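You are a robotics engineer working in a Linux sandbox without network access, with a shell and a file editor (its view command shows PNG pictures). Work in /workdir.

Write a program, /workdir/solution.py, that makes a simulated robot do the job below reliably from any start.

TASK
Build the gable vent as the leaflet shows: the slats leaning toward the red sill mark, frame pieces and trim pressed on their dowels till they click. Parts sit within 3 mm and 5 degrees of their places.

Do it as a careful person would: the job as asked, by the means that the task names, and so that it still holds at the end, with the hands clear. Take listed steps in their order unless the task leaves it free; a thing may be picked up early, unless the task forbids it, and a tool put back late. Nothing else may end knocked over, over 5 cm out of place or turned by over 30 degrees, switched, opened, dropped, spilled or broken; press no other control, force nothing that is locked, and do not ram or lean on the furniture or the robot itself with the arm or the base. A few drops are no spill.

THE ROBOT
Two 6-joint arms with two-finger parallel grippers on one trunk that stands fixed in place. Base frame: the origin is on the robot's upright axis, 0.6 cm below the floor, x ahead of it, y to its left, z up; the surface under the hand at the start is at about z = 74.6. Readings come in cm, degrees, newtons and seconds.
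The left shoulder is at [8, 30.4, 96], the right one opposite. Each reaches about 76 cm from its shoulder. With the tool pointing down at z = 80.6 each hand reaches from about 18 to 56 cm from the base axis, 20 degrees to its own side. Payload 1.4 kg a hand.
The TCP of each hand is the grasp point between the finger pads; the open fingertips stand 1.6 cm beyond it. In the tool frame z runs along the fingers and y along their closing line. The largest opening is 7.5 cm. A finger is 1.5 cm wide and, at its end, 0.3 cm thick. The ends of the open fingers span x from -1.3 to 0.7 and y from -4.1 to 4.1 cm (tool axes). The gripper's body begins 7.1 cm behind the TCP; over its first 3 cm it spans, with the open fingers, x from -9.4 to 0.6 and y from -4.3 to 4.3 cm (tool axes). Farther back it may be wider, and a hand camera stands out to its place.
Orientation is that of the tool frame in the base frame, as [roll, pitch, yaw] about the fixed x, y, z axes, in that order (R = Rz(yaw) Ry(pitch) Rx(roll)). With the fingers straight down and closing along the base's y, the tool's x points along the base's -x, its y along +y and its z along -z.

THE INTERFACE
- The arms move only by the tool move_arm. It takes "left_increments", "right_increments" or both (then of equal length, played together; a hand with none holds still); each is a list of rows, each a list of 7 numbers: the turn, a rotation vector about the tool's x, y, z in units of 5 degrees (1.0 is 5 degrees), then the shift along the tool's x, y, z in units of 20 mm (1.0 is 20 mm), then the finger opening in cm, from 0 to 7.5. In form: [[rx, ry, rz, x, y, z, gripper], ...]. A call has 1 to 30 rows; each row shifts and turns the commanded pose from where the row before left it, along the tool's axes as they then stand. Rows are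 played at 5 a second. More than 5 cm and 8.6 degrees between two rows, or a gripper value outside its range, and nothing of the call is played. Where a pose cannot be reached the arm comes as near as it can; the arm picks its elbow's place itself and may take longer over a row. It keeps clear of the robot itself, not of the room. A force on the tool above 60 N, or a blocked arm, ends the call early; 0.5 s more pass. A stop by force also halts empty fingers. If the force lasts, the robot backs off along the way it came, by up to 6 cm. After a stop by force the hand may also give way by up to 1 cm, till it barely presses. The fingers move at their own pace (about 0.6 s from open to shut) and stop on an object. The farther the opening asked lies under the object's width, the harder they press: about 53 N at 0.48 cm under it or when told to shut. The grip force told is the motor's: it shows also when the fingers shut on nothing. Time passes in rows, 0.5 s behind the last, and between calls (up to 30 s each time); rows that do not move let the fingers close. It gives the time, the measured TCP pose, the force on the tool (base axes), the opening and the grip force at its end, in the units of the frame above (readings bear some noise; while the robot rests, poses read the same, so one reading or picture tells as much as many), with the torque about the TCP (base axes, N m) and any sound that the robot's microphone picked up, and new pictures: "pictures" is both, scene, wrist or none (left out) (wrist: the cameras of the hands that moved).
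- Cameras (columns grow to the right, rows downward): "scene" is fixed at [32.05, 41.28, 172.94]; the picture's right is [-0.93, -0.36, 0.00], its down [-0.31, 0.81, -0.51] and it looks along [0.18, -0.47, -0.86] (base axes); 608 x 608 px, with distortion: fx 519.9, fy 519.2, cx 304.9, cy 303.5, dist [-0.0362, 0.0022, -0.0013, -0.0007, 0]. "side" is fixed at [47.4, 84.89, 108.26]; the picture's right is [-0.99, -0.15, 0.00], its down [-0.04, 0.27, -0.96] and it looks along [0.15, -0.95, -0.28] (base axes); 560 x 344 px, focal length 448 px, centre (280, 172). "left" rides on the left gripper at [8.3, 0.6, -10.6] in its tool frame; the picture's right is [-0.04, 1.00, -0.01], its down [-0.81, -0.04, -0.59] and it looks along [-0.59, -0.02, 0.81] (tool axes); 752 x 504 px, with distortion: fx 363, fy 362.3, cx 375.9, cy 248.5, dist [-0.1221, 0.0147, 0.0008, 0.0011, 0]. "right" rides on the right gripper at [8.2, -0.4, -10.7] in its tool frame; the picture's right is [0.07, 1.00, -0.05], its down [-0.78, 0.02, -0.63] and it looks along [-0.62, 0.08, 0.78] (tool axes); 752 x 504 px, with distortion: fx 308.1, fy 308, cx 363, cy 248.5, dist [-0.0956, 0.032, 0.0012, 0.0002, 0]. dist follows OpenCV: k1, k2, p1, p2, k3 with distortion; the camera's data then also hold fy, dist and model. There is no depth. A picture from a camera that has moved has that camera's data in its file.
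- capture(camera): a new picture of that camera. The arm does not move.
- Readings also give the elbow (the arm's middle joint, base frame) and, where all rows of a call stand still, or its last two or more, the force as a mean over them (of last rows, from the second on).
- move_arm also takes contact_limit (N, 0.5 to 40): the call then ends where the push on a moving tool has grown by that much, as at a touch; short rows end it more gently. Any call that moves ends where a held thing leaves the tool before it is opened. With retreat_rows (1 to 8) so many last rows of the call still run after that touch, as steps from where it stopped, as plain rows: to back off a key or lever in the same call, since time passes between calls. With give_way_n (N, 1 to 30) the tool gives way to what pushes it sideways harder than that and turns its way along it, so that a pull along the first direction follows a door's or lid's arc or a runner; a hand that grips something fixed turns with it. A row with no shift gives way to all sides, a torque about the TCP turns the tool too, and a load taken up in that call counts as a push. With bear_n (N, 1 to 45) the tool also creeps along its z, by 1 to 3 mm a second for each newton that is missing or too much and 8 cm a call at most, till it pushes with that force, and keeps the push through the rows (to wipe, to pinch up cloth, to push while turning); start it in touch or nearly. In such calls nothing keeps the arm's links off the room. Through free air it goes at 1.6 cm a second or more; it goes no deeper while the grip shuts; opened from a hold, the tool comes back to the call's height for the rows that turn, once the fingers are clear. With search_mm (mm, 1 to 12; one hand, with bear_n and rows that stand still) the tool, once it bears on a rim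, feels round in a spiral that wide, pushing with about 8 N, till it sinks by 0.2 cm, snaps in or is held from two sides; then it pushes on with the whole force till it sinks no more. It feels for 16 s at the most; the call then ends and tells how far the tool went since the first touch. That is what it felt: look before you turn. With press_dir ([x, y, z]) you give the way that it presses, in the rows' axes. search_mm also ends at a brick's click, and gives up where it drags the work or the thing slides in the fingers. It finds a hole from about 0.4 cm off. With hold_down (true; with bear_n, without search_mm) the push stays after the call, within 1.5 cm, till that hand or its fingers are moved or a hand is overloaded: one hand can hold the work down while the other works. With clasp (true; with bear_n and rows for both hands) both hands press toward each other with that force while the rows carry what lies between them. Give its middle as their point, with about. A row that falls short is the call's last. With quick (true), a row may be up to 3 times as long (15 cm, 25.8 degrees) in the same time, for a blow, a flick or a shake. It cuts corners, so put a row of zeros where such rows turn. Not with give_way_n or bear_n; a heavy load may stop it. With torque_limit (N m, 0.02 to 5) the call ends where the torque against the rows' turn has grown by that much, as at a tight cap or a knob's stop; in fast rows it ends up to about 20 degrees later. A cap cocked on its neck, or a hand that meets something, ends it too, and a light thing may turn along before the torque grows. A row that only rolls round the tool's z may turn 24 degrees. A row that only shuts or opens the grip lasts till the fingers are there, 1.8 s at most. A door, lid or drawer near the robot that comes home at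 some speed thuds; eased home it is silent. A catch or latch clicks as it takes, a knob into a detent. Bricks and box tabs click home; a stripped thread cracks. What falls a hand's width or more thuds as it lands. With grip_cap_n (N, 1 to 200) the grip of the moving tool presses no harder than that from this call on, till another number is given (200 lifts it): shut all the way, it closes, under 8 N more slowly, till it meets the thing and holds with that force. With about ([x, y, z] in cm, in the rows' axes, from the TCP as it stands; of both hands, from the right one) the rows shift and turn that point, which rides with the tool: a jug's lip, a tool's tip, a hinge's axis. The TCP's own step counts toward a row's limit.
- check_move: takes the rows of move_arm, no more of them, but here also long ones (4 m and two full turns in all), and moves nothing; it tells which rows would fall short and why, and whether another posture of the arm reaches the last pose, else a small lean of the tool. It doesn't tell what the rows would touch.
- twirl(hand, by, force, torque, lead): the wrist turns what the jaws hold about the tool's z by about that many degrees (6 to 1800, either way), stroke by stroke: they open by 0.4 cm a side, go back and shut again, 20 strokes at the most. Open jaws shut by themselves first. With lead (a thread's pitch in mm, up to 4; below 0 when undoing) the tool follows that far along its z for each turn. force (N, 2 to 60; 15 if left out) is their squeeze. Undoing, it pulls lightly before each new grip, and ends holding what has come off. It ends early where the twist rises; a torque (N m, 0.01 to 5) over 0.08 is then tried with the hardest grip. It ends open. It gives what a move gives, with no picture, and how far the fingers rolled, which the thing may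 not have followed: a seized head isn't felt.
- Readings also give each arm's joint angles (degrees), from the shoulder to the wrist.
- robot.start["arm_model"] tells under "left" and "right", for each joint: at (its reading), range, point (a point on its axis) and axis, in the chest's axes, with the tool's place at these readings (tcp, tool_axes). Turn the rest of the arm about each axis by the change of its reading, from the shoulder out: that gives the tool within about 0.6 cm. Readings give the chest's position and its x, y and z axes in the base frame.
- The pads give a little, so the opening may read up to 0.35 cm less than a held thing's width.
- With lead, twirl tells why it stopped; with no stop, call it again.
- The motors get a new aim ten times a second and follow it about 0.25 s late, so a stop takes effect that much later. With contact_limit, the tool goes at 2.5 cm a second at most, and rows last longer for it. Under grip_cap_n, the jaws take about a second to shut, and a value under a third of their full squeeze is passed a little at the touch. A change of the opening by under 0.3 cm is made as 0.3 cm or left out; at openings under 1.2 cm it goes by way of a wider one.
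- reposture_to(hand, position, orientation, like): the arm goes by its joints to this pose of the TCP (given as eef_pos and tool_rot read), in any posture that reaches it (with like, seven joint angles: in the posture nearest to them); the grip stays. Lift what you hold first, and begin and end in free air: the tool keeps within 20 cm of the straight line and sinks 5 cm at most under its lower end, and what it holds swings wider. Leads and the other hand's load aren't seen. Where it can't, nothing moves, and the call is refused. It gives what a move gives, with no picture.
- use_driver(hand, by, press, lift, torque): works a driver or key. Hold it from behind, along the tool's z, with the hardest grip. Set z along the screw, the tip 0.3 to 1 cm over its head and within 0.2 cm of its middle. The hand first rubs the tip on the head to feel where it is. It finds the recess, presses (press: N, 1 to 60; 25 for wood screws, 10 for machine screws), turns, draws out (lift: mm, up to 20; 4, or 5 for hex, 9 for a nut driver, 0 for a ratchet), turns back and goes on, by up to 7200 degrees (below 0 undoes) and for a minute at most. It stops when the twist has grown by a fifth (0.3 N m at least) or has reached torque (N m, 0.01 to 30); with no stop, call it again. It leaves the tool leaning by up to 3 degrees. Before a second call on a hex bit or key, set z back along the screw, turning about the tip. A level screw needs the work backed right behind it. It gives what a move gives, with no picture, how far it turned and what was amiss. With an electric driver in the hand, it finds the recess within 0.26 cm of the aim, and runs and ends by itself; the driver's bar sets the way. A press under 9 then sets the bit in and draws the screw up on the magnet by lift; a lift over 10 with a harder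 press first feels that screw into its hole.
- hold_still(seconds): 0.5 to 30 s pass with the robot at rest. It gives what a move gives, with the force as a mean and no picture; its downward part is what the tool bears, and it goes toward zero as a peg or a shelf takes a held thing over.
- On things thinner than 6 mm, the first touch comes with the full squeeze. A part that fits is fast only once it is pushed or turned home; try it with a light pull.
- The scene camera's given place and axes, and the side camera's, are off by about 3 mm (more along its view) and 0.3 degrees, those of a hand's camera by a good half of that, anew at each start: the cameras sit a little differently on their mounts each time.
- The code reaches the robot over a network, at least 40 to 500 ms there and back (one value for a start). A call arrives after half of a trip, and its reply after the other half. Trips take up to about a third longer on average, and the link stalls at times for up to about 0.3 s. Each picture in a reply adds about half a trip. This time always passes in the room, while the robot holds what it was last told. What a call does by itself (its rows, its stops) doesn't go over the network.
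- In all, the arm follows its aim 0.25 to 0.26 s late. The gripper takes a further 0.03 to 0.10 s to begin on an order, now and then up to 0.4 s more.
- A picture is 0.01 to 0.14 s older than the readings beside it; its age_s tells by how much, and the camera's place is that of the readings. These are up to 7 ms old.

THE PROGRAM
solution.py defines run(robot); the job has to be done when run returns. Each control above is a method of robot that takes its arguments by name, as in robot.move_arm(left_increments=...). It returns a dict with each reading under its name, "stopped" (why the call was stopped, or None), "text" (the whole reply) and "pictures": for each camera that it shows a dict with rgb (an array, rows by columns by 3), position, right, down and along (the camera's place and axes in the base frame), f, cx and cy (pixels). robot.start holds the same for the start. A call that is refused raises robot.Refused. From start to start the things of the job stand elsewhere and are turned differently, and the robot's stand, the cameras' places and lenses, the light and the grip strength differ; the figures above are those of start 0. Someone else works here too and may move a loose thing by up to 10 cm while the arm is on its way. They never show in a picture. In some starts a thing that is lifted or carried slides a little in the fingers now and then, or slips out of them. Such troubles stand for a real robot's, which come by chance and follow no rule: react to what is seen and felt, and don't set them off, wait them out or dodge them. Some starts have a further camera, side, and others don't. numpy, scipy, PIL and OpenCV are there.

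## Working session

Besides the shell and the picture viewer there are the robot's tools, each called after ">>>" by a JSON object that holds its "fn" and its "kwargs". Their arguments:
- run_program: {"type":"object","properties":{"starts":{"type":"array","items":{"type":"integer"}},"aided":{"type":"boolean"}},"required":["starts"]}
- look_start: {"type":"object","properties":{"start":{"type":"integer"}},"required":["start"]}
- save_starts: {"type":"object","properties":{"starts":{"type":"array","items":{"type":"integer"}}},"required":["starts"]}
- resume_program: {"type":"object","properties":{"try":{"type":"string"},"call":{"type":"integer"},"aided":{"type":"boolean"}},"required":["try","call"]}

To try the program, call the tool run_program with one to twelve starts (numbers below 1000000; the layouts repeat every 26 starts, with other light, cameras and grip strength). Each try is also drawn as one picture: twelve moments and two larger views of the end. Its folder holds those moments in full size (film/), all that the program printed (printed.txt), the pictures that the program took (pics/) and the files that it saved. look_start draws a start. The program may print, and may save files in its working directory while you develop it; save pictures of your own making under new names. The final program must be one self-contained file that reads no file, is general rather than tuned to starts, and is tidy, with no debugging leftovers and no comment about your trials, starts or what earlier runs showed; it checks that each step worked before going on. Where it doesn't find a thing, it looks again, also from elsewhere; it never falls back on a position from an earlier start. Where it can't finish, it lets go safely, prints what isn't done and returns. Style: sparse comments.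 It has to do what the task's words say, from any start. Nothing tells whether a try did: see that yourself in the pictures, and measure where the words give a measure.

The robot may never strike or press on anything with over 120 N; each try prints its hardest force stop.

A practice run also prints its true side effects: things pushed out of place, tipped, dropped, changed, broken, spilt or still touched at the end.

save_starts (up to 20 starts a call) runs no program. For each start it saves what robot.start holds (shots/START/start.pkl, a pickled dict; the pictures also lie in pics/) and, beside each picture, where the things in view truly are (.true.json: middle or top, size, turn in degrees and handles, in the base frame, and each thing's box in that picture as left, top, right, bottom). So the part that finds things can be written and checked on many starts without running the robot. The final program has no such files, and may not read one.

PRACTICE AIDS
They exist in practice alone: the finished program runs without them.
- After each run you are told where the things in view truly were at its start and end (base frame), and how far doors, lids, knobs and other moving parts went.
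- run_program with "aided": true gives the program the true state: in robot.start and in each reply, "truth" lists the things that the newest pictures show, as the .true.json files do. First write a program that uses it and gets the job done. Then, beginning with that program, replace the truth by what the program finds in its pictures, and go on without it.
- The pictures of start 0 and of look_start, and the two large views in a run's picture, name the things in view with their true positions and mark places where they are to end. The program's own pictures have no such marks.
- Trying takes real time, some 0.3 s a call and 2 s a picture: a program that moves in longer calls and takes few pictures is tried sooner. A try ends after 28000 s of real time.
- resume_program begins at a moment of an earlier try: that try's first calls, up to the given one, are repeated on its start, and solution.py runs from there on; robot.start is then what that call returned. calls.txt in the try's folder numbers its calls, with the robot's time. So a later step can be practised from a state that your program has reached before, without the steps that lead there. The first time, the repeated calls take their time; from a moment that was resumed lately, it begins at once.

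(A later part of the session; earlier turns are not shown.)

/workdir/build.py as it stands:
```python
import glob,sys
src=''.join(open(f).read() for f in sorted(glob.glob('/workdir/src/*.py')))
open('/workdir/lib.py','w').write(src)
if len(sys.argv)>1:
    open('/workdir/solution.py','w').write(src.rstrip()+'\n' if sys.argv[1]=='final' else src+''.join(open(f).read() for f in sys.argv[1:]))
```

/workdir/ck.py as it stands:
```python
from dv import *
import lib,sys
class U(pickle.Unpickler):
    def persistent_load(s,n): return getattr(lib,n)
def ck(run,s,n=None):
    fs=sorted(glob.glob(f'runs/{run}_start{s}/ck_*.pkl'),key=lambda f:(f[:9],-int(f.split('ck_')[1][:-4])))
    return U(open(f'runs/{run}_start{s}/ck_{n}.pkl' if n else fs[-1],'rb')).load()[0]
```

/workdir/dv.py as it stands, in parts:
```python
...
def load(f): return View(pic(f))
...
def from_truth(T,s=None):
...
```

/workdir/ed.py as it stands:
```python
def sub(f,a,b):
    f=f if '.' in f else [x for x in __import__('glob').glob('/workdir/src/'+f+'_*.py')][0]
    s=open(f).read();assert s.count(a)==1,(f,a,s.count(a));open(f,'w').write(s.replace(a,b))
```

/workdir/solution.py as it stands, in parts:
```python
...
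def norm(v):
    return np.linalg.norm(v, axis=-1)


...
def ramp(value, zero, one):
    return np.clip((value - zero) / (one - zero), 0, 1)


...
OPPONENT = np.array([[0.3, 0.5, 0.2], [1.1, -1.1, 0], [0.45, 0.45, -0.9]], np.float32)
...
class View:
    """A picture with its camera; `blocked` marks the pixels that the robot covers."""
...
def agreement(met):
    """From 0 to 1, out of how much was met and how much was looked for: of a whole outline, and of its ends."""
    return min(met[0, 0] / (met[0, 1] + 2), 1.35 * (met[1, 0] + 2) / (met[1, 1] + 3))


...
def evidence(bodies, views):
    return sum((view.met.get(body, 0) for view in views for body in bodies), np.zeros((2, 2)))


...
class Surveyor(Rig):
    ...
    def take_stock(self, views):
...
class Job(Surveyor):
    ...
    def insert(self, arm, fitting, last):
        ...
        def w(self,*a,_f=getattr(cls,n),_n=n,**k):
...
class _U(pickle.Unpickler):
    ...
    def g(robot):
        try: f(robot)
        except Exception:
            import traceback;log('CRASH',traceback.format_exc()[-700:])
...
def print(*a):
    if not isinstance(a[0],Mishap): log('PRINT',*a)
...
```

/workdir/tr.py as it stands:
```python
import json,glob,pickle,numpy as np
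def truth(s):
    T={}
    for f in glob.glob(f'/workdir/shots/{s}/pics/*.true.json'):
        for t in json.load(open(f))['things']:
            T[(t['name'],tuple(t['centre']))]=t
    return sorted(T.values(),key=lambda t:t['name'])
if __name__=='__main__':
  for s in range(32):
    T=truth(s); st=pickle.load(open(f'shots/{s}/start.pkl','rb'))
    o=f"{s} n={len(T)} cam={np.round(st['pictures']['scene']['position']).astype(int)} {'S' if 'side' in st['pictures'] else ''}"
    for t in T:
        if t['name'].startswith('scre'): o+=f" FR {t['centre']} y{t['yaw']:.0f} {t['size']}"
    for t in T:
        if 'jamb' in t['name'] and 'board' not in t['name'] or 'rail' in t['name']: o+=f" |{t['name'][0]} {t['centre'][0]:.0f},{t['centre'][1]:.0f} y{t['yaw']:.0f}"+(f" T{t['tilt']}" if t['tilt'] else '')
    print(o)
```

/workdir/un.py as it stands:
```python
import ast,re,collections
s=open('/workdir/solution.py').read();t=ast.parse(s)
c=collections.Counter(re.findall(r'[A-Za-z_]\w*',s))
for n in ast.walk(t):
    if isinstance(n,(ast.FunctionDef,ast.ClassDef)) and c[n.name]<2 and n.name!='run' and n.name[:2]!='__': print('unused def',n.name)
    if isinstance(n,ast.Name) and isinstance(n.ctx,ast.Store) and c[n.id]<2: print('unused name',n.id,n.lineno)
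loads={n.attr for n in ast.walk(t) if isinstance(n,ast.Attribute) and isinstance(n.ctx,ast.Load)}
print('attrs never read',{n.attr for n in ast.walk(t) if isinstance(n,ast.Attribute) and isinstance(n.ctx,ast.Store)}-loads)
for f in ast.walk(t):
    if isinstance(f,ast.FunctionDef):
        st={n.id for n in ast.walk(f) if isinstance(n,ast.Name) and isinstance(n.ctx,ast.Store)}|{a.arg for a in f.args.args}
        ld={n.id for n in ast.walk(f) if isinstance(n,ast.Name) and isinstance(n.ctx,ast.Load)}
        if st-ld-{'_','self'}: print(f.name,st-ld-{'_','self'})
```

>>> {"fn": "run_program", "kwargs": {"starts": [549,665,599,292,760,625,653,724], "aided": true}}

```text
start 549: the program ran to its end; ended at 125 s after 44 calls; force stops 0; side effects: none; picture: runs/069_start549/film.png
truly, at the start (base frame, cm): screened back frame middle [52.3, -11.6, 75.1], turned -169.0 degrees; cedar slat middle [32.8, -38.2, 77.3], turned 96.0 degrees; cedar slat middle [36.3, -37.8, 77.3], turned 96.0 degrees; cedar slat middle [39.8, -37.4, 77.3], turned 96.0 degrees; cedar slat middle [43.3, -37.1, 77.3], turned 96.0 degrees; cedar slat middle [46.8, -36.7, 77.3], turned 96.0 degrees; left jamb middle [29.5, 11.0, 75.9], turned -96.0 degrees; right jamb middle [48.2, 13.9, 75.9], turned -111.0 degrees; frame rail middle [50.6, -37.2, 77.6], turned 103.0 degrees; frame rail middle [54.8, -37.6, 77.6], turned -75.0 degrees; long trim middle [50.8, 32.5, 75.6], turned 82.0 degrees; long trim middle [46.4, 25.3, 75.6], turned 81.0 degrees; short trim middle [36.3, -53.5, 75.6], turned 113.0 degrees; short trim middle [54.0, -50.3, 75.6], turned -173.0 degrees; jamb board middle [45.7, 23.3, 76.3], turned -95.0 degrees; slat board middle [45.9, -41.3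, 76.3], turned -84.0 degrees
truly, at the end (base frame, cm): screened back frame middle [52.3, -11.6, 75.1], turned -169.0 degrees; cedar slat middle [32.8, -38.2, 77.3], turned 96.0 degrees; cedar slat middle [36.3, -37.8, 77.3], turned 96.0 degrees; cedar slat middle [39.8, -37.4, 77.3], turned 96.0 degrees; cedar slat middle [43.3, -37.1, 77.3], turned 96.0 degrees; cedar slat middle [46.8, -36.7, 77.3], turned 96.0 degrees; left jamb middle [29.5, 11.0, 75.9], turned -96.0 degrees; right jamb middle [48.2, 13.9, 75.9], turned -111.0 degrees; frame rail middle [50.6, -37.2, 77.6], turned 103.0 degrees; frame rail middle [54.8, -37.6, 77.6], turned -75.0 degrees; long trim middle [50.8, 32.5, 75.6], turned 82.0 degrees; long trim middle [46.4, 25.3, 75.6], turned 81.0 degrees; short trim middle [36.3, -53.5, 75.6], turned 113.0 degrees; short trim middle [54.0, -50.3, 75.6], turned -173.0 degrees; slat board middle [45.9, -41.3, 76.3], turned -84.0 degrees

start 665: the program ran to its end; ended at 111 s after 44 calls; force stops 0; side effects: none; picture: runs/069_start665/film.png
truly, at the start (base frame, cm): screened back frame middle [61.4, -8.8, 75.8], turned 179.0 degrees; cedar slat middle [41.1, -36.1, 78.2], turned 92.0 degrees; cedar slat middle [44.8, -36.0, 78.2], turned 92.0 degrees; cedar slat middle [48.5, -35.9, 78.2], turned 92.0 degrees; cedar slat middle [52.3, -37.7, 78.2], turned 92.0 degrees; cedar slat middle [56.0, -35.7, 78.2], turned 92.0 degrees; left jamb middle [49.4, 12.5, 78.6], turned -89.0 degrees; right jamb middle [50.0, 20.4, 78.6], turned 96.0 degrees; frame rail middle [61.4, -33.9, 78.6], turned 102.0 degrees; frame rail middle [69.0, -33.7, 78.6], turned -104.0 degrees; long trim middle [58.7, 37.6, 76.4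], turned -68.0 degrees; long trim middle [47.1, 27.2, 76.4], turned -93.0 degrees; short trim middle [48.1, -49.8, 76.4], turned 179.0 degrees; short trim middle [71.6, -49.1, 76.3], turned 162.0 degrees; jamb board middle [51.5, 24.8, 77.2], turned -90.0 degrees; slat board middle [54.8, -40.4, 77.2], turned -89.0 degrees
truly, at the end (base frame, cm): screened back frame middle [61.4, -8.8, 75.8], turned 179.0 degrees; cedar slat middle [41.1, -36.1, 78.2], turned 92.0 degrees; cedar slat middle [44.8, -36.0, 78.2], turned 92.0 degrees; cedar slat middle [48.5, -35.9, 78.2], turned 92.0 degrees; cedar slat middle [52.3, -37.7, 78.2], turned 92.0 degrees; cedar slat middle [56.0, -35.7, 78.2], turned 92.0 degrees; left jamb middle [49.4, 12.5, 78.6], turned -89.0 degrees; right jamb middle [50.0, 20.4, 78.6], turned 96.0 degrees; frame rail middle [61.4, -33.9, 78.6], turned 102.0 degrees; frame rail middle [69.0, -33.7, 78.6], turned -104.0 degrees; long trim middle [58.7, 37.6, 76.4], turned -68.0 degrees; long trim middle [47.1, 27.2, 76.4], turned -93.0 degrees; short trim middle [48.1, -49.8, 76.4], turned 179.0 degrees; short trim middle [71.6, -49.1, 76.3], turned 162.0 degrees; slat board middle [54.8, -40.4, 77.2], turned -89.0 degrees; jamb board middle [51.5, 24.8, 77.2], turned -90.0 degrees

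start 599: the program ran to its end; ended at 148 s after 60 calls; force stops 0; side effects: none; picture: runs/069_start599/film.png
truly, at the start (base frame, cm): screened back frame middle [56.8, 0.7, 75.0], turned -88.0 degrees; cedar slat middle [38.3, -25.8, 77.4], turned 82.0 degrees; cedar slat middle [41.7, -27.2, 77.4], turned 82.0 degrees; cedar slat middle [45.3, -27.7, 77.4], turned 82.0 degrees; cedar slat middle [48.9, -28.3, 77.4], turned 82.0 degrees; cedar slat middle [51.2, -28.5, 77.4], turned 82.0 degrees; left jamb middle [43.3, 27.5, 77.7], turned 96.0 degrees; right jamb middle [41.7, 19.3, 77.7], turned 107.0 degrees; frame rail middle [57.5, -30.7, 77.7], turned 93.0 degrees; frame rail middle [67.0, -26.5, 75.8], turned 37.0 degrees; long trim middle [48.8, 42.8, 75.6], turned -74.0 degrees; long trim middle [45.0, 34.5, 75.6], turned 99.0 degrees; short trim middle [40.4, -42.6, 75.6], turned -157.0 degrees; short trim middle [67.8, -38.3, 75.2], turned 72.0 degrees; jamb board middle [46.6, 32.3, 76.3], turned -73.0 degrees; slat board middle [50.5, -33.2, 76.3], turned -98.0 degrees
truly, at the end (base frame, cm): screened back frame middle [56.8, 0.7, 75.0], turned -88.0 degrees; cedar slat middle [38.3, -25.8, 77.4], turned 82.0 degrees; cedar slat middle [41.7, -27.2, 77.4], turned 82.0 degrees; cedar slat middle [45.3, -27.7, 77.4], turned 82.0 degrees; cedar slat middle [48.9, -28.3, 77.4], turned 82.0 degrees; cedar slat middle [51.2, -28.5, 77.4], turned 82.0 degrees; left jamb middle [43.3, 27.5, 77.7], turned 96.0 degrees; right jamb middle [41.7, 19.3, 77.7], turned 107.0 degrees; frame rail middle [57.5, -30.7, 77.7], turned 93.0 degrees; frame rail middle [67.0, -26.5, 75.8], turned 37.0 degrees; long trim middle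 [48.8, 42.8, 75.6], turned -74.0 degrees; long trim middle [45.0, 34.5, 75.6], turned 99.0 degrees; short trim middle [40.4, -42.6, 75.6], turned -157.0 degrees; short trim middle [67.8, -38.3, 75.2], turned 72.0 degrees; jamb board middle [46.6, 32.3, 76.3], turned -73.0 degrees; slat board middle [50.5, -33.2, 76.3], turned -98.0 degrees

start 292: the program ran to its end; ended at 112 s after 44 calls; force stops 0; side effects: none; picture: runs/069_start292/film.png
truly, at the start (base frame, cm): screened back frame middle [53.4, 0.6, 75.9], turned 95.0 degrees; cedar slat middle [35.4, -26.5, 78.3], turned 97.0 degrees; cedar slat middle [39.1, -26.0, 78.3], turned 97.0 degrees; cedar slat middle [42.9, -25.5, 78.3], turned 97.0 degrees; cedar slat middle [46.6, -25.1, 78.3], turned 97.0 degrees; cedar slat middle [50.4, -24.6, 78.3], turned 97.0 degrees; left jamb middle [42.7, 18.1, 78.7], turned -93.0 degrees; right jamb middle [43.2, 23.5, 78.7], turned -85.0 degrees; frame rail middle [54.6, -25.4, 78.7], turned -81.0 degrees; frame rail middle [58.2, -23.2, 78.7], turned 104.0 degrees; long trim middle [42.5, 40.4, 76.5], turned 94.0 degrees; long trim middle [42.3, 32.0, 76.5], turned -87.0 degrees; short trim middle [51.8, -41.5, 76.5], turned -20.0 degrees; short trim middle [66.8, -34.9, 76.4], turned -7.0 degrees; jamb board middle [43.8, 29.7, 77.2], turned -86.0 degrees; slat board middle [49.6, -29.5, 77.2], turned -83.0 degrees
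truly, at the end (base frame, cm): screened back frame middle [53.4, 0.6, 75.9], turned 95.0 degrees; cedar slat middle [35.4, -26.5, 78.3], turned 97.0 degrees; cedar slat middle [39.1, -26.0, 78.3], turned 97.0 degrees; cedar slat middle [42.9, -25.5, 78.3], turned 97.0 degrees; cedar slat middle [46.6, -25.1, 78.3], turned 97.0 degrees; cedar slat middle [50.4, -24.6, 78.3], turned 97.0 degrees; left jamb middle [42.7, 18.1, 78.7], turned -93.0 degrees; right jamb middle [43.2, 23.5, 78.7], turned -85.0 degrees; frame rail middle [54.6, -25.4, 78.7], turned -81.0 degrees; frame rail middle [58.2, -23.2, 78.7], turned 104.0 degrees; long trim middle [42.5, 40.4, 76.5], turned 94.0 degrees; long trim middle [42.3, 32.0, 76.5], turned -87.0 degrees; short trim middle [51.8, -41.5, 76.5], turned -20.0 degrees; short trim middle [66.8, -34.9, 76.4], turned -7.0 degrees; jamb board middle [43.8, 29.7, 77.2], turned -86.0 degrees

start 760: the program ran to its end; ended at 120 s after 44 calls; force stops 0; side effects: none; picture: runs/069_start760/film.png
truly, at the start (base frame, cm): screened back frame middle [53.4, 0.6, 75.9], turned 95.0 degrees; cedar slat middle [35.4, -26.5, 78.3], turned 97.0 degrees; cedar slat middle [39.1, -26.0, 78.3], turned 97.0 degrees; cedar slat middle [42.9, -25.5, 78.3], turned 97.0 degrees; cedar slat middle [46.6, -25.1, 78.3], turned 97.0 degrees; cedar slat middle [50.4, -24.6, 78.3], turned 97.0 degrees; left jamb middle [42.7, 18.1, 78.7], turned -93.0 degrees; right jamb middle [43.2, 23.5, 78.7], turned -85.0 degrees; frame rail middle [54.6, -25.4, 78.7], turned -81.0 degrees; frame rail middle [58.2, -23.2, 78.7], turned 104.0 degrees; long trim middle [42.5, 40.4, 76.5], turned 94.0 degrees; long trim middle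 [42.3, 32.0, 76.5], turned -87.0 degrees; short trim middle [51.8, -41.5, 76.5], turned -20.0 degrees; short trim middle [66.8, -34.9, 76.4], turned -7.0 degrees; jamb board middle [43.8, 29.7, 77.2], turned -86.0 degrees; slat board middle [49.6, -29.5, 77.2], turned -83.0 degrees
truly, at the end (base frame, cm): screened back frame middle [53.4, 0.6, 75.9], turned 95.0 degrees; cedar slat middle [35.4, -26.5, 78.3], turned 97.0 degrees; cedar slat middle [39.1, -26.0, 78.3], turned 97.0 degrees; cedar slat middle [42.9, -25.5, 78.3], turned 97.0 degrees; cedar slat middle [46.6, -25.1, 78.3], turned 97.0 degrees; cedar slat middle [50.4, -24.6, 78.3], turned 97.0 degrees; left jamb middle [42.7, 18.1, 78.7], turned -93.0 degrees; right jamb middle [43.2, 23.5, 78.7], turned -85.0 degrees; frame rail middle [54.6, -25.4, 78.7], turned -81.0 degrees; frame rail middle [58.2, -23.2, 78.7], turned 104.0 degrees; long trim middle [42.5, 40.4, 76.5], turned 94.0 degrees; long trim middle [42.3, 32.0, 76.5], turned -87.0 degrees; short trim middle [51.8, -41.5, 76.5], turned -20.0 degrees; short trim middle [66.8, -34.9, 76.4], turned -7.0 degrees; jamb board middle [43.8, 29.7, 77.2], turned -86.0 degrees

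start 625: the program ran to its end; ended at 119 s after 44 calls; force stops 0; side effects: none; picture: runs/069_start625/film.png
truly, at the start (base frame, cm): screened back frame middle [56.8, 0.7, 75.0], turned -88.0 degrees; cedar slat middle [38.3, -25.8, 77.4], turned 82.0 degrees; cedar slat middle [41.7, -27.2, 77.4], turned 82.0 degrees; cedar slat middle [45.3, -27.7, 77.4], turned 82.0 degrees; cedar slat middle [48.9, -28.3, 77.4], turned 82.0 degrees; cedar slat middle [51.2, -28.5, 77.4], turned 82.0 degrees; left jamb middle [43.3, 27.5, 77.7], turned 96.0 degrees; right jamb middle [41.7, 19.3, 77.7], turned 107.0 degrees; frame rail middle [57.5, -30.7, 77.7], turned 93.0 degrees; frame rail middle [67.0, -26.5, 75.8], turned 37.0 degrees; long trim middle [48.8, 42.8, 75.6], turned -74.0 degrees; long trim middle [45.0, 34.5, 75.6], turned 99.0 degrees; short trim middle [40.4, -42.6, 75.6], turned -157.0 degrees; short trim middle [67.8, -38.3, 75.2], turned 72.0 degrees; jamb board middle [46.6, 32.3, 76.3], turned -73.0 degrees; slat board middle [50.5, -33.2, 76.3], turned -98.0 degrees
truly, at the end (base frame, cm): screened back frame middle [56.8, 0.7, 75.0], turned -88.0 degrees; cedar slat middle [38.3, -25.8, 77.4], turned 82.0 degrees; cedar slat middle [41.7, -27.2, 77.4], turned 82.0 degrees; cedar slat middle [45.3, -27.7, 77.4], turned 82.0 degrees; cedar slat middle [48.9, -28.3, 77.4], turned 82.0 degrees; cedar slat middle [51.2, -28.5, 77.4], turned 82.0 degrees; left jamb middle [43.3, 27.5, 77.7], turned 96.0 degrees; right jamb middle [41.7, 19.3, 77.7], turned 107.0 degrees; frame rail middle [57.5, -30.7, 77.7], turned 93.0 degrees; frame rail middle [67.0, -26.5, 75.8], turned 37.0 degrees; long trim middle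 [48.8, 42.8, 75.6], turned -74.0 degrees; long trim middle [45.0, 34.5, 75.6], turned 99.0 degrees; short trim middle [40.4, -42.6, 75.6], turned -157.0 degrees; short trim middle [67.8, -38.3, 75.2], turned 72.0 degrees; jamb board middle [46.6, 32.3, 76.3], turned -73.0 degrees; slat board middle [50.5, -33.2, 76.3], turned -98.0 degrees

start 653: the program ran to its end; ended at 128 s after 45 calls; force stops 0; side effects: none; picture: runs/069_start653/film.png
truly, at the start (base frame, cm): screened back frame middle [52.3, -11.6, 75.1], turned -169.0 degrees; cedar slat middle [32.8, -38.2, 77.3], turned 96.0 degrees; cedar slat middle [36.3, -37.8, 77.3], turned 96.0 degrees; cedar slat middle [39.8, -37.4, 77.3], turned 96.0 degrees; cedar slat middle [43.3, -37.1, 77.3], turned 96.0 degrees; cedar slat middle [46.8, -36.7, 77.3], turned 96.0 degrees; left jamb middle [29.5, 11.0, 75.9], turned -96.0 degrees; right jamb middle [48.2, 13.9, 75.9], turned -111.0 degrees; frame rail middle [50.6, -37.2, 77.6], turned 103.0 degrees; frame rail middle [54.8, -37.6, 77.6], turned -75.0 degrees; long trim middle [50.8, 32.5, 75.6], turned 82.0 degrees; long trim middle [46.4, 25.3, 75.6], turned 81.0 degrees; short trim middle [36.3, -53.5, 75.6], turned 113.0 degrees; short trim middle [54.0, -50.3, 75.6], turned -173.0 degrees; jamb board middle [45.7, 23.3, 76.3], turned -95.0 degrees; slat board middle [45.9, -41.3, 76.3], turned -84.0 degrees
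truly, at the end (base frame, cm): screened back frame middle [52.3, -11.6, 75.1], turned -169.0 degrees; cedar slat middle [32.8, -38.2, 77.3], turned 96.0 degrees; cedar slat middle [36.3, -37.8, 77.3], turned 96.0 degrees; cedar slat middle [39.8, -37.4, 77.3], turned 96.0 degrees; cedar slat middle [43.3, -37.1, 77.3], turned 96.0 degrees; cedar slat middle [46.8, -36.7, 77.3], turned 96.0 degrees; left jamb middle [29.5, 11.0, 75.9], turned -96.0 degrees; right jamb middle [48.2, 13.9, 75.9], turned -111.0 degrees; frame rail middle [50.6, -37.2, 77.6], turned 103.0 degrees; frame rail middle [54.8, -37.6, 77.6], turned -75.0 degrees; long trim middle [50.8, 32.5, 75.6], turned 82.0 degrees; long trim middle [46.4, 25.3, 75.6], turned 81.0 degrees; short trim middle [36.3, -53.5, 75.6], turned 113.0 degrees; short trim middle [54.0, -50.3, 75.6], turned -173.0 degrees; slat board middle [45.9, -41.3, 76.3], turned -84.0 degrees

start 724: the program ran to its end; ended at 112 s after 44 calls; force stops 0; side effects: none; picture: runs/069_start724/film.png
truly, at the start (base frame, cm): screened back frame middle [53.9, -1.0, 75.3], turned -91.0 degrees; cedar slat middle [26.9, -27.1, 77.7], turned 87.0 degrees; cedar slat middle [30.7, -27.3, 77.7], turned 87.0 degrees; cedar slat middle [34.4, -27.5, 77.7], turned 87.0 degrees; cedar slat middle [38.1, -27.7, 77.7], turned 87.0 degrees; cedar slat middle [41.9, -28.0, 77.7], turned 87.0 degrees; left jamb middle [46.1, 23.4, 78.1], turned 84.0 degrees; right jamb middle [44.7, 17.8, 78.1], turned 83.0 degrees; frame rail middle [46.4, -28.9, 78.1], turned 97.0 degrees; frame rail middle [55.4, -23.0, 76.1], turned -145.0 degrees; long trim middle [42.9, 39.8, 75.9], turned 80.0 degrees; long trim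 middle [46.1, 29.8, 75.9], turned 85.0 degrees; short trim middle [30.1, -40.8, 75.9], turned -22.0 degrees; short trim middle [57.6, -39.0, 75.5], turned -99.0 degrees; slat board middle [40.2, -32.6, 76.7], turned -93.0 degrees; jamb board middle [46.5, 27.9, 76.7], turned -97.0 degrees
truly, at the end (base frame, cm): screened back frame middle [53.9, -1.0, 75.3], turned -91.0 degrees; cedar slat middle [26.9, -27.1, 77.7], turned 87.0 degrees; cedar slat middle [30.7, -27.3, 77.7], turned 87.0 degrees; cedar slat middle [34.4, -27.5, 77.7], turned 87.0 degrees; cedar slat middle [38.1, -27.7, 77.7], turned 87.0 degrees; cedar slat middle [41.9, -28.0, 77.7], turned 87.0 degrees; left jamb middle [46.1, 23.4, 78.1], turned 84.0 degrees; right jamb middle [44.7, 17.8, 78.1], turned 83.0 degrees; frame rail middle [46.4, -28.9, 78.1], turned 97.0 degrees; frame rail middle [55.4, -23.0, 76.1], turned -145.0 degrees; long trim middle [42.9, 39.8, 75.9], turned 80.0 degrees; long trim middle [46.1, 29.8, 75.9], turned 85.0 degrees; short trim middle [30.1, -40.8, 75.9], turned -22.0 degrees; short trim middle [57.6, -39.0, 75.5], turned -99.0 degrees; slat board middle [40.2, -32.6, 76.7], turned -93.0 degrees; jamb board middle [46.5, 27.9, 76.7], turned -97.0 degrees
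```

```bash
cd /workdir && cp final_067.txt solution.py; for d in runs/069_*; do echo $d; grep " sz" $d/log.txt | cut -c1-200; done
cat > /tmp/e4.py <<'EOF'
import sys,os;sys.path.insert(0,'/workdir');os.environ['OMP_NUM_THREADS']='1'
from ck import *
import tr,multiprocessing as mp
cv2.setNumThreads(1)
NEW=lib.View.balanced;LK=lib.likeness
def lk2(material,rgb):
    v=LK(material,rgb)
    return np.maximum(v,ramp(rgb.min(-1),240,250)) if material=='pine' else v
def one(a):
    d,mode,cast,expo=a
    f=sorted(glob.glob(d+'/ck_*.pkl'),key=lambda f:int(f.split('ck_')[1][:-4]))[0]
    job,views=U(open(f,'rb')).load();w=job.world
    lib.View.balanced=NEW if mode else (lambda s,rgb:np.float32(rgb*s.gain))
    lib.likeness=lk2 if mode==2 else LK
    g0=[g.round(2).tolist() for g in w.gains.values()]
    if cast is not None:
        for v in views:
            rgb=np.float32(v.rgb);k=np.array(cast)*v.gain*expo
            new=np.clip(np.where(rgb>252,255,rgb*k),0,255)
            colour=np.float32(100*new@OPPONENT.T);v.rgb=np.uint8(new+.49)
            v.light=np.uint16(cv2.GaussianBlur(colour[...,0],(0,0),3)+4000)
            v.slopes=[np.int16(cv2.Scharr(colour,cv2.CV_32F,*e,scale=1/32)) for e in((1,0),(0,1))]
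            v.grain=float(np.percentile(norm(v.slopes[0][::3,::3]),35));v.gain=1/np.array(cast)
        for c in w.gains: w.gains[c]=1/np.array(cast)
    job.take_stock(views)
    T,sz=from_truth(tr.truth(int(d.split('start')[-1])%26));o='';ft=[x for x in T if x.kind=='frame'][0];off=w.frame.middle-ft.middle
    for b in w.bodies:
        if b.local is None: o+=f' [{b.kind} NONE]';continue
        x=min((x for x in T if x.kind==b.kind),key=lambda x:norm(x.middle-b.middle),default=b)
        dd=norm(x.middle+off-b.middle);o+=f' {b.kind[:2]}{agreement(evidence([b],views))*100:.0f}'+(f'(!{dd:.1f})' if dd>.9 else '')
    return f'{d[-3:]} m{mode} {cast} {expo}'+o+(str(g0) if mode==0 and cast is None else '')
if __name__=='__main__':
    D=['runs/068_start730']+sorted(glob.glob('runs/069_*'))
    with mp.get_context('fork').Pool(2) as p:
        for r in p.imap(one,eval(os.environ['J'])): print(r,flush=True)
EOF
cp /tmp/e4.py e4.py; J='[(d,m,None,1) for d in D for m in (0,1,2)]' timeout 570 python3 e4.py
```

```text
runs/069_start292
 40  sz-0.006 off[-0.24  0.12  0.05] edge[ 1.    0.07 24.9 ] fr0 bo0 bo0 le0 ri0 ra0 ra0 sl0 sl0 sl0 sl0 sl0 lo0 lo0 sh0 sh0
runs/069_start549
 40  sz-0.001 off[ 0.07  0.09 -0.12] edge[ 1.   -0.01 24.3 ] fr0 bo0 bo0 le0(0.5,123/90) ri0 ra0 ra0 sl0 sl0 sl0 sl0 sl0 lo0 lo0 sh0 sh0
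runs/069_start599
 40  sz-0.002 off[-0.09 -0.24  0.11] edge[ 1.    0.08 27.3 ] fr0 bo0 bo0 le0 ri0 ra0 ra0 sl0 sl0 sl0 sl0 sl0 lo0 lo0 sh0 sh0
 58   sz-0.001 off[-0.08 -0.23  0.11] edge[ 1.    0.08 27.3 ] fr0 bo0 bo0 le0 ri0 ra0 ra0 sl0 sl0 sl0 sl0 sl0 lo0 lo0 sh0 sh0
runs/069_start625
 40  sz-0.001 off[0.11 0.14 0.02] edge[ 1.    0.08 27.6 ] fr0 bo0 bo0 le0 ri0 ra0 ra0 sl0 sl0 sl0 sl0 sl0 lo0 lo0 sh0 sh0
runs/069_start653
 41  sz-0.002 off[-0.12  0.01  0.12] edge[ 1.   -0.01 24.  ] fr0 bo0 bo0 le0(0.5,123/90) ri0 ra0 ra0 sl0 sl0 sl0 sl0 sl0 lo0 lo0 sh0 sh0
runs/069_start665
 40  sz+0.003 off[ 0.11 -0.02 -0.23] edge[ 1.    0.01 33.  ] fr0 bo0(65.6,1/0) bo0 le0 ri0 ra0 ra0 sl0 sl0 sl0 sl0 sl0 lo0 lo0 sh0 sh0
runs/069_start724
 40  sz-0.004 off[ 0.08 -0.08  0.21] edge[ 1.   -0.06 21.6 ] fr0 bo0 bo0 le0 ri0 ra0 ra0 sl0 sl0 sl0 sl0 sl0 lo0 lo0 sh0 sh0
runs/069_start760
 40  sz-0.006 off[-0.07  0.4  -0.06] edge[ 1.    0.07 25.2 ] fr0 bo0 bo0 le0 ri0 ra0 ra0 sl0 sl0 sl0 sl0 sl0 lo0 lo0 sh0 sh0
730 m0 None 1 fr70 bo62 bo71 [left jamb NONE] [right jamb NONE] ra74 ra66 sl78 sl80 sl80 sl71 sl77 lo80 lo76 sh72 sh75[[0.92, 1.0, 1.09], [0.93, 1.0, 1.07], [0.9, 1.0, 1.1]]
730 m1 None 1 fr70 bo70 bo70 le67 ri66 ra80 ra74 sl79 sl81 sl82 sl84 sl77 lo80 lo79 sh72 sh74
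730 m2 None 1 fr70 bo70 bo70 le68 ri70 ra81 ra75 sl79 sl81 sl82 sl84 sl77 lo80 lo79 sh72 sh74
292 m0 None 1 fr74 bo71 bo64 le72 ri67 ra74 ra76 sl80 sl76 sl84 sl84 sl82 lo81 lo74 sh71 sh77[[1.06, 1.0, 1.06], [1.05, 1.0, 1.03], [0.97, 1.0, 0.98]]
292 m1 None 1 fr74 bo71 bo64 le73 ri70 ra75 ra77 sl80 sl76 sl84 sl82 sl84 lo81 lo74 sh72 sh77
292 m2 None 1 fr74 bo71 bo64 le74 ri70 ra79 ra77 sl81 sl81 sl81 sl84 sl84 lo81 lo75 sh77 sh72
549 m0 None 1 fr72 bo73 bo62 le75 ri74 ra80 ra78 sl86 sl86 sl84 sl86 sl86 lo83 lo80 sh78 sh71[[1.03, 1.0, 1.01], [1.0, 1.0, 1.03], [1.09, 1.0, 1.08]]
549 m1 None 1 fr72 bo73 bo62 le75 ri74 ra80 ra78 sl86 sl86 sl84 sl86 sl86 lo83 lo80 sh78 sh71
549 m2 None 1 fr72 bo73 bo62 le75 ri74 ra80 ra78 sl86 sl86 sl84 sl86 sl86 lo83 lo80 sh78 sh71
599 m0 None 1 fr74 bo74 bo66 le72 ri77 ra82 ra79 sl82 sl83 sl83 sl84 sl81 lo86 lo81 sh74 sh79[[1.02, 1.0, 0.93], [1.07, 1.0, 0.99], [0.97, 1.0, 0.96]]
599 m1 None 1 fr74 bo74 bo67 le72 ri77 ra82 ra79 sl82 sl83 sl83 sl84 sl81 lo86 lo81 sh74 sh79
599 m2 None 1 fr74 bo74 bo66 le72 ri77 ra82 ra79 sl80 sl83 sl84 sl84 sl81 lo86 lo81 sh74 sh78
625 m0 None 1 fr73 bo72 bo67 le67 ri71 ra79 ra75 sl85 sl80 sl85 sl85 sl84 lo86 lo76 sh80 sh77[[0.97, 1.0, 1.12], [1.02, 1.0, 1.1], [0.93, 1.0, 1.09]]
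625 m1 None 1 fr72 bo67 bo72 le68 ri72 ra80 ra78 sl85 sl86 sl80 sl85 sl84 lo86 lo76 sh80 sh77
625 m2 None 1 fr72 bo67 bo72 le68 ri72 ra82 ra79 sl85 sl80 sl85 sl85 sl84 lo86 lo76 sh80 sh77
653 m0 None 1 fr76 bo67 bo64 le78 ri80 ra79 ra79 sl87 sl85 sl85 sl86 sl83 lo81 lo79 sh73 sh72[[0.94, 1.0, 1.02], [0.99, 1.0, 1.05], [1.04, 1.0, 1.07]]
653 m1 None 1 fr76 bo67 bo64 le78 ri81 ra80 ra79 sl87 sl84 sl85 sl86 sl82 lo82 lo79 sh73 sh72
653 m2 None 1 fr76 bo67 bo64 le78 ri81 ra80 ra79 sl87 sl84 sl85 sl86 sl82 lo82 lo79 sh73 sh72
665 m0 None 1 fr77 bo72(!65.6) bo69 le68 ri59 ra81 ra78 sl85 sl85 sl86 sl87 sl85 lo75 lo69 sh84 sh78[[0.97, 1.0, 1.01], [0.99, 1.0, 0.99], [0.97, 1.0, 1.04]]
665 m1 None 1 fr77 bo72(!65.6) bo70 le70 ri62 ra81 ra78 sl85 sl85 sl86 sl87 sl85 lo69 lo75 sh83 sh77
```

```bash
cd /workdir && python3 -c "
import tr;print([t['name'] for t in tr.truth(15) if 'board' in t['name']])"; J='[(d,m,c,1.2) for d in D if d[-3:] in ("730","665","292") for c in ((1.12,1,.89),(.9,1,1.1),(.91,1,.91),(1.09,1,1.09)) for m in (1,2)]' timeout 575 python3 e4.py
```

```text
['jamb board']
730 m1 (1.12, 1, 0.89) 1.2 fr70 bo72 bo60 [left jamb NONE] [right jamb NONE] ra74 ra61 sl75 sl76 sl75 sl77 sl78 lo78 lo73 sh68 sh74
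730 m2 (1.12, 1, 0.89) 1.2 fr70 bo71 bo70 le64 ri68 ra81 ra74 sl76 sl76 sl76 sl77 sl78 lo78 lo75 sh70 sh74
730 m1 (0.9, 1, 1.1) 1.2 fr71 bo72 bo61 [left jamb NONE] [right jamb NONE] ra67 ra59 sl77 sl78 sl80 sl82 sl80 lo75 lo71 sh69 sh69
730 m2 (0.9, 1, 1.1) 1.2 fr71 bo71 bo70 le61 ri60 ra82 ra74 sl78 sl81 sl82 sl78 sl80 lo75 lo73 sh69 sh69
730 m1 (0.91, 1, 0.91) 1.2 fr71 bo71 bo60 [left jamb NONE] [right jamb NONE] ra75 ra63 sl77 sl76 sl80 sl80 sl80 lo79 lo73 sh71 sh74
730 m2 (0.91, 1, 0.91) 1.2 fr71 bo71 bo70 le64 ri66 ra82 ra75 sl77 sl76 sl80 sl79 sl80 lo79 lo76 sh70 sh74
730 m1 (1.09, 1, 1.09) 1.2 fr70 bo72 bo60 [left jamb NONE] [right jamb NONE] ra69 ra59 sl77 sl76 sl76 sl77 sl78 lo73 lo70 sh65 sh69
730 m2 (1.09, 1, 1.09) 1.2 fr71 bo71 bo71 le62 ri61 ra81 ra73 sl77 sl77 sl76 sl77 sl78 lo73 lo72 sh66 sh68
292 m1 (1.12, 1, 0.89) 1.2 fr72 bo71 bo58 [left jamb NONE] [right jamb NONE] ra60 ra61 sl79 sl83 sl75 sl76 sl82 lo77 lo66 sh70 sh65
292 m2 (1.12, 1, 0.89) 1.2 fr73 bo71 bo65 le75 ri68 ra76 ra74 sl79 sl83 sl81 sl77 sl81 lo77 lo67 sh71 sh65
292 m1 (0.9, 1, 1.1) 1.2 fr74 bo71 bo56 [left jamb NONE] [right jamb NONE] ra59 ra58 sl81 sl81 sl82 sl78 sl84 lo77 lo66 sh71 sh66
292 m2 (0.9, 1, 1.1) 1.2 fr75 bo71 bo63 le71 ri64 ra75 ra74 sl81 sl80 sl80 sl79 sl84 lo76 lo68 sh71 sh66
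```

```bash
cd /workdir && cat > /tmp/e1.py <<'EOF'
import sys;sys.path.insert(0,'/workdir')
from ed import sub
sub('c','''    return ramp(red, -0.1, -0.02) * ramp(red, 0.38, 0.27) * ramp(yellow + 0.05 * glare, 0.02, 0.09)
''','''    pine = ramp(red, -0.1, -0.02) * ramp(red, 0.38, 0.27) * ramp(yellow + 0.05 * glare, 0.02, 0.09)
    return np.maximum(pine, ramp(rgb.min(-1), 240, 250))  # overexposed, it is plain white
''')
EOF
python3 - < /tmp/e1.py && python3 build.py && J='[(d,1,c,e) for d in D if d[-3:] in ("549","665","724") for c,e in (((1.12,1,.89),.55),((.9,1,1.1),.55),((1.12,1,.89),1.3))]' timeout 575 python3 e4.py
```

```text
549 m1 (1.12, 1, 0.89) 0.55 fr69 bo66 bo59 le62 ri66 [rail NONE] [rail NONE] sl85 sl84 sl82 sl84 sl85 lo81 lo76 [short trim NONE] [short trim NONE]
549 m1 (0.9, 1, 1.1) 0.55 fr70 bo67 bo60 le62 ri65 [rail NONE] [rail NONE] sl84 sl84 sl82 sl84 sl84 lo82 lo77 [short trim NONE] [short trim NONE]
549 m1 (1.12, 1, 0.89) 1.3 fr72 bo67 bo64 le71 ri72 ra79 ra75 sl81 sl79 sl77 sl79 sl74 lo72 lo70 sh68 sh61
665 m1 (1.12, 1, 0.89) 0.55 fr63 bo70(!65.5) bo66 le69 ri56 ra49 ra50 sl81 sl79 sl81 sl81 sl83 lo60 lo56 sh70 sh69
665 m1 (0.9, 1, 1.1) 0.55 fr63 bo69(!65.5) bo62 le71 ri56 ra49 ra49 sl80 sl79 sl81 sl81 sl80 lo57 [long trim NONE] sh71 sh69
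665 m1 (1.12, 1, 0.89) 1.3 fr75 bo74(!65.6) bo62 le68 ri61 ra77 ra75 sl81 sl80 sl78 sl81 sl77 lo65 lo56 sh79 sh75
724 m1 (1.12, 1, 0.89) 0.55 fr72 bo64 bo62 le63 ri45 ra82 ra74 sl84 sl81 sl81 sl81 sl75 lo72 lo67 [short trim NONE] [short trim NONE]
724 m1 (0.9, 1, 1.1) 0.55 fr73 bo64 bo62 le64 ri49 ra82 ra74 sl85 sl82 sl82 sl80 sl76 lo73 lo66 [short trim NONE] [short trim NONE]
724 m1 (1.12, 1, 0.89) 1.3 fr73 bo69 bo71 le70 ri76 ra82 ra77 sl86 sl87 sl85 sl84 sl82 lo77 lo79 sh76 sh72
```

```bash
cd /workdir && sed -i 's/np.where(rgb>252,255,rgb\*k)/np.where(rgb>252,255 if expo>=1 else rgb*np.array(cast)*expo,rgb*k)/' e4.py && J='[(d,1,c,e) for d in D if d[-3:] in ("549","665","724") for c,e in (((1.12,1,.89),.55),((.9,1,1.1),.55))]' timeout 575 python3 e4.py; python3 build.py final && python3 un.py && cp solution.py final_070.txt && diff final_067.txt solution.py; awk 'length>130' solution.py | wc -l
```

```text
549 m1 (1.12, 1, 0.89) 0.55 fr70 bo68 bo60 le67 ri73 ra78 ra76 sl85 sl85 sl84 sl82 sl85 lo81 lo78 sh75 sh68
549 m1 (0.9, 1, 1.1) 0.55 fr70 bo71 bo60 le67 ri72 ra77 ra76 sl84 sl84 sl84 sl82 sl83 lo81 lo79 sh76 sh71
665 m1 (1.12, 1, 0.89) 0.55 fr75 bo71(!65.6) bo67 le62 [right jamb NONE] ra80 ra77 sl83 sl85 sl83 sl85 sl83 lo67 lo72 sh77 sh72
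665 m1 (0.9, 1, 1.1) 0.55 fr76 bo69(!65.6) bo65 le62 [right jamb NONE] ra80 ra76 sl83 sl83 sl85 sl85 sl83 lo72 lo68 sh77 sh71
724 m1 (1.12, 1, 0.89) 0.55 fr72 bo65 bo69 le71 ri75 ra82 ra74 sl84 sl82 sl81 sl82 sl75 lo85 lo76 sh83 sh79
724 m1 (0.9, 1, 1.1) 0.55 fr73 bo69 bo64 le71 ri75 ra82 ra74 sl84 sl81 sl82 sl81 sl76 lo84 lo76 sh83 sh80
attrs never read set()
396c396,397
<     return ramp(red, -0.1, -0.02) * ramp(red, 0.38, 0.27) * ramp(yellow + 0.05 * glare, 0.02, 0.09)
---
>     pine = ramp(red, -0.1, -0.02) * ramp(red, 0.38, 0.27) * ramp(yellow + 0.05 * glare, 0.02, 0.09)
>     return np.maximum(pine, ramp(rgb.min(-1), 240, 250))  # overexposed, it is plain white
458a460,463
>     def balanced(self, rgb):
>         """Colours without the camera's cast; an overexposed channel shows none, and stays as it is."""
>         return np.float32(rgb * (1 + (self.gain - 1) * ramp(np.float32(rgb), 253, 240)))
> 
460c465
<         return likeness(material, lookup(self.rgb, uv) * self.gain)
---
>         return likeness(material, self.balanced(lookup(self.rgb, uv)))
1099c1104
<             like, layers = np.float32(likeness(material, np.float32(self.view.rgb * self.view.gain))), []
---
>             like, layers = np.float32(likeness(material, self.view.balanced(self.view.rgb))), []
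2316a2322,2323
>         if not parts:
>             raise Mishap(f"no {seat.kind} is to be seen")
2320c2327
<             if parts and self.surveyed:
---
>             if self.surveyed:
2322c2329
<             raise Mishap(f"no grasp on a {seat.kind}", parts[0].middle if parts else None)
---
>             raise Mishap(f"no grasp on a {seat.kind}", parts[0].middle)
0
```

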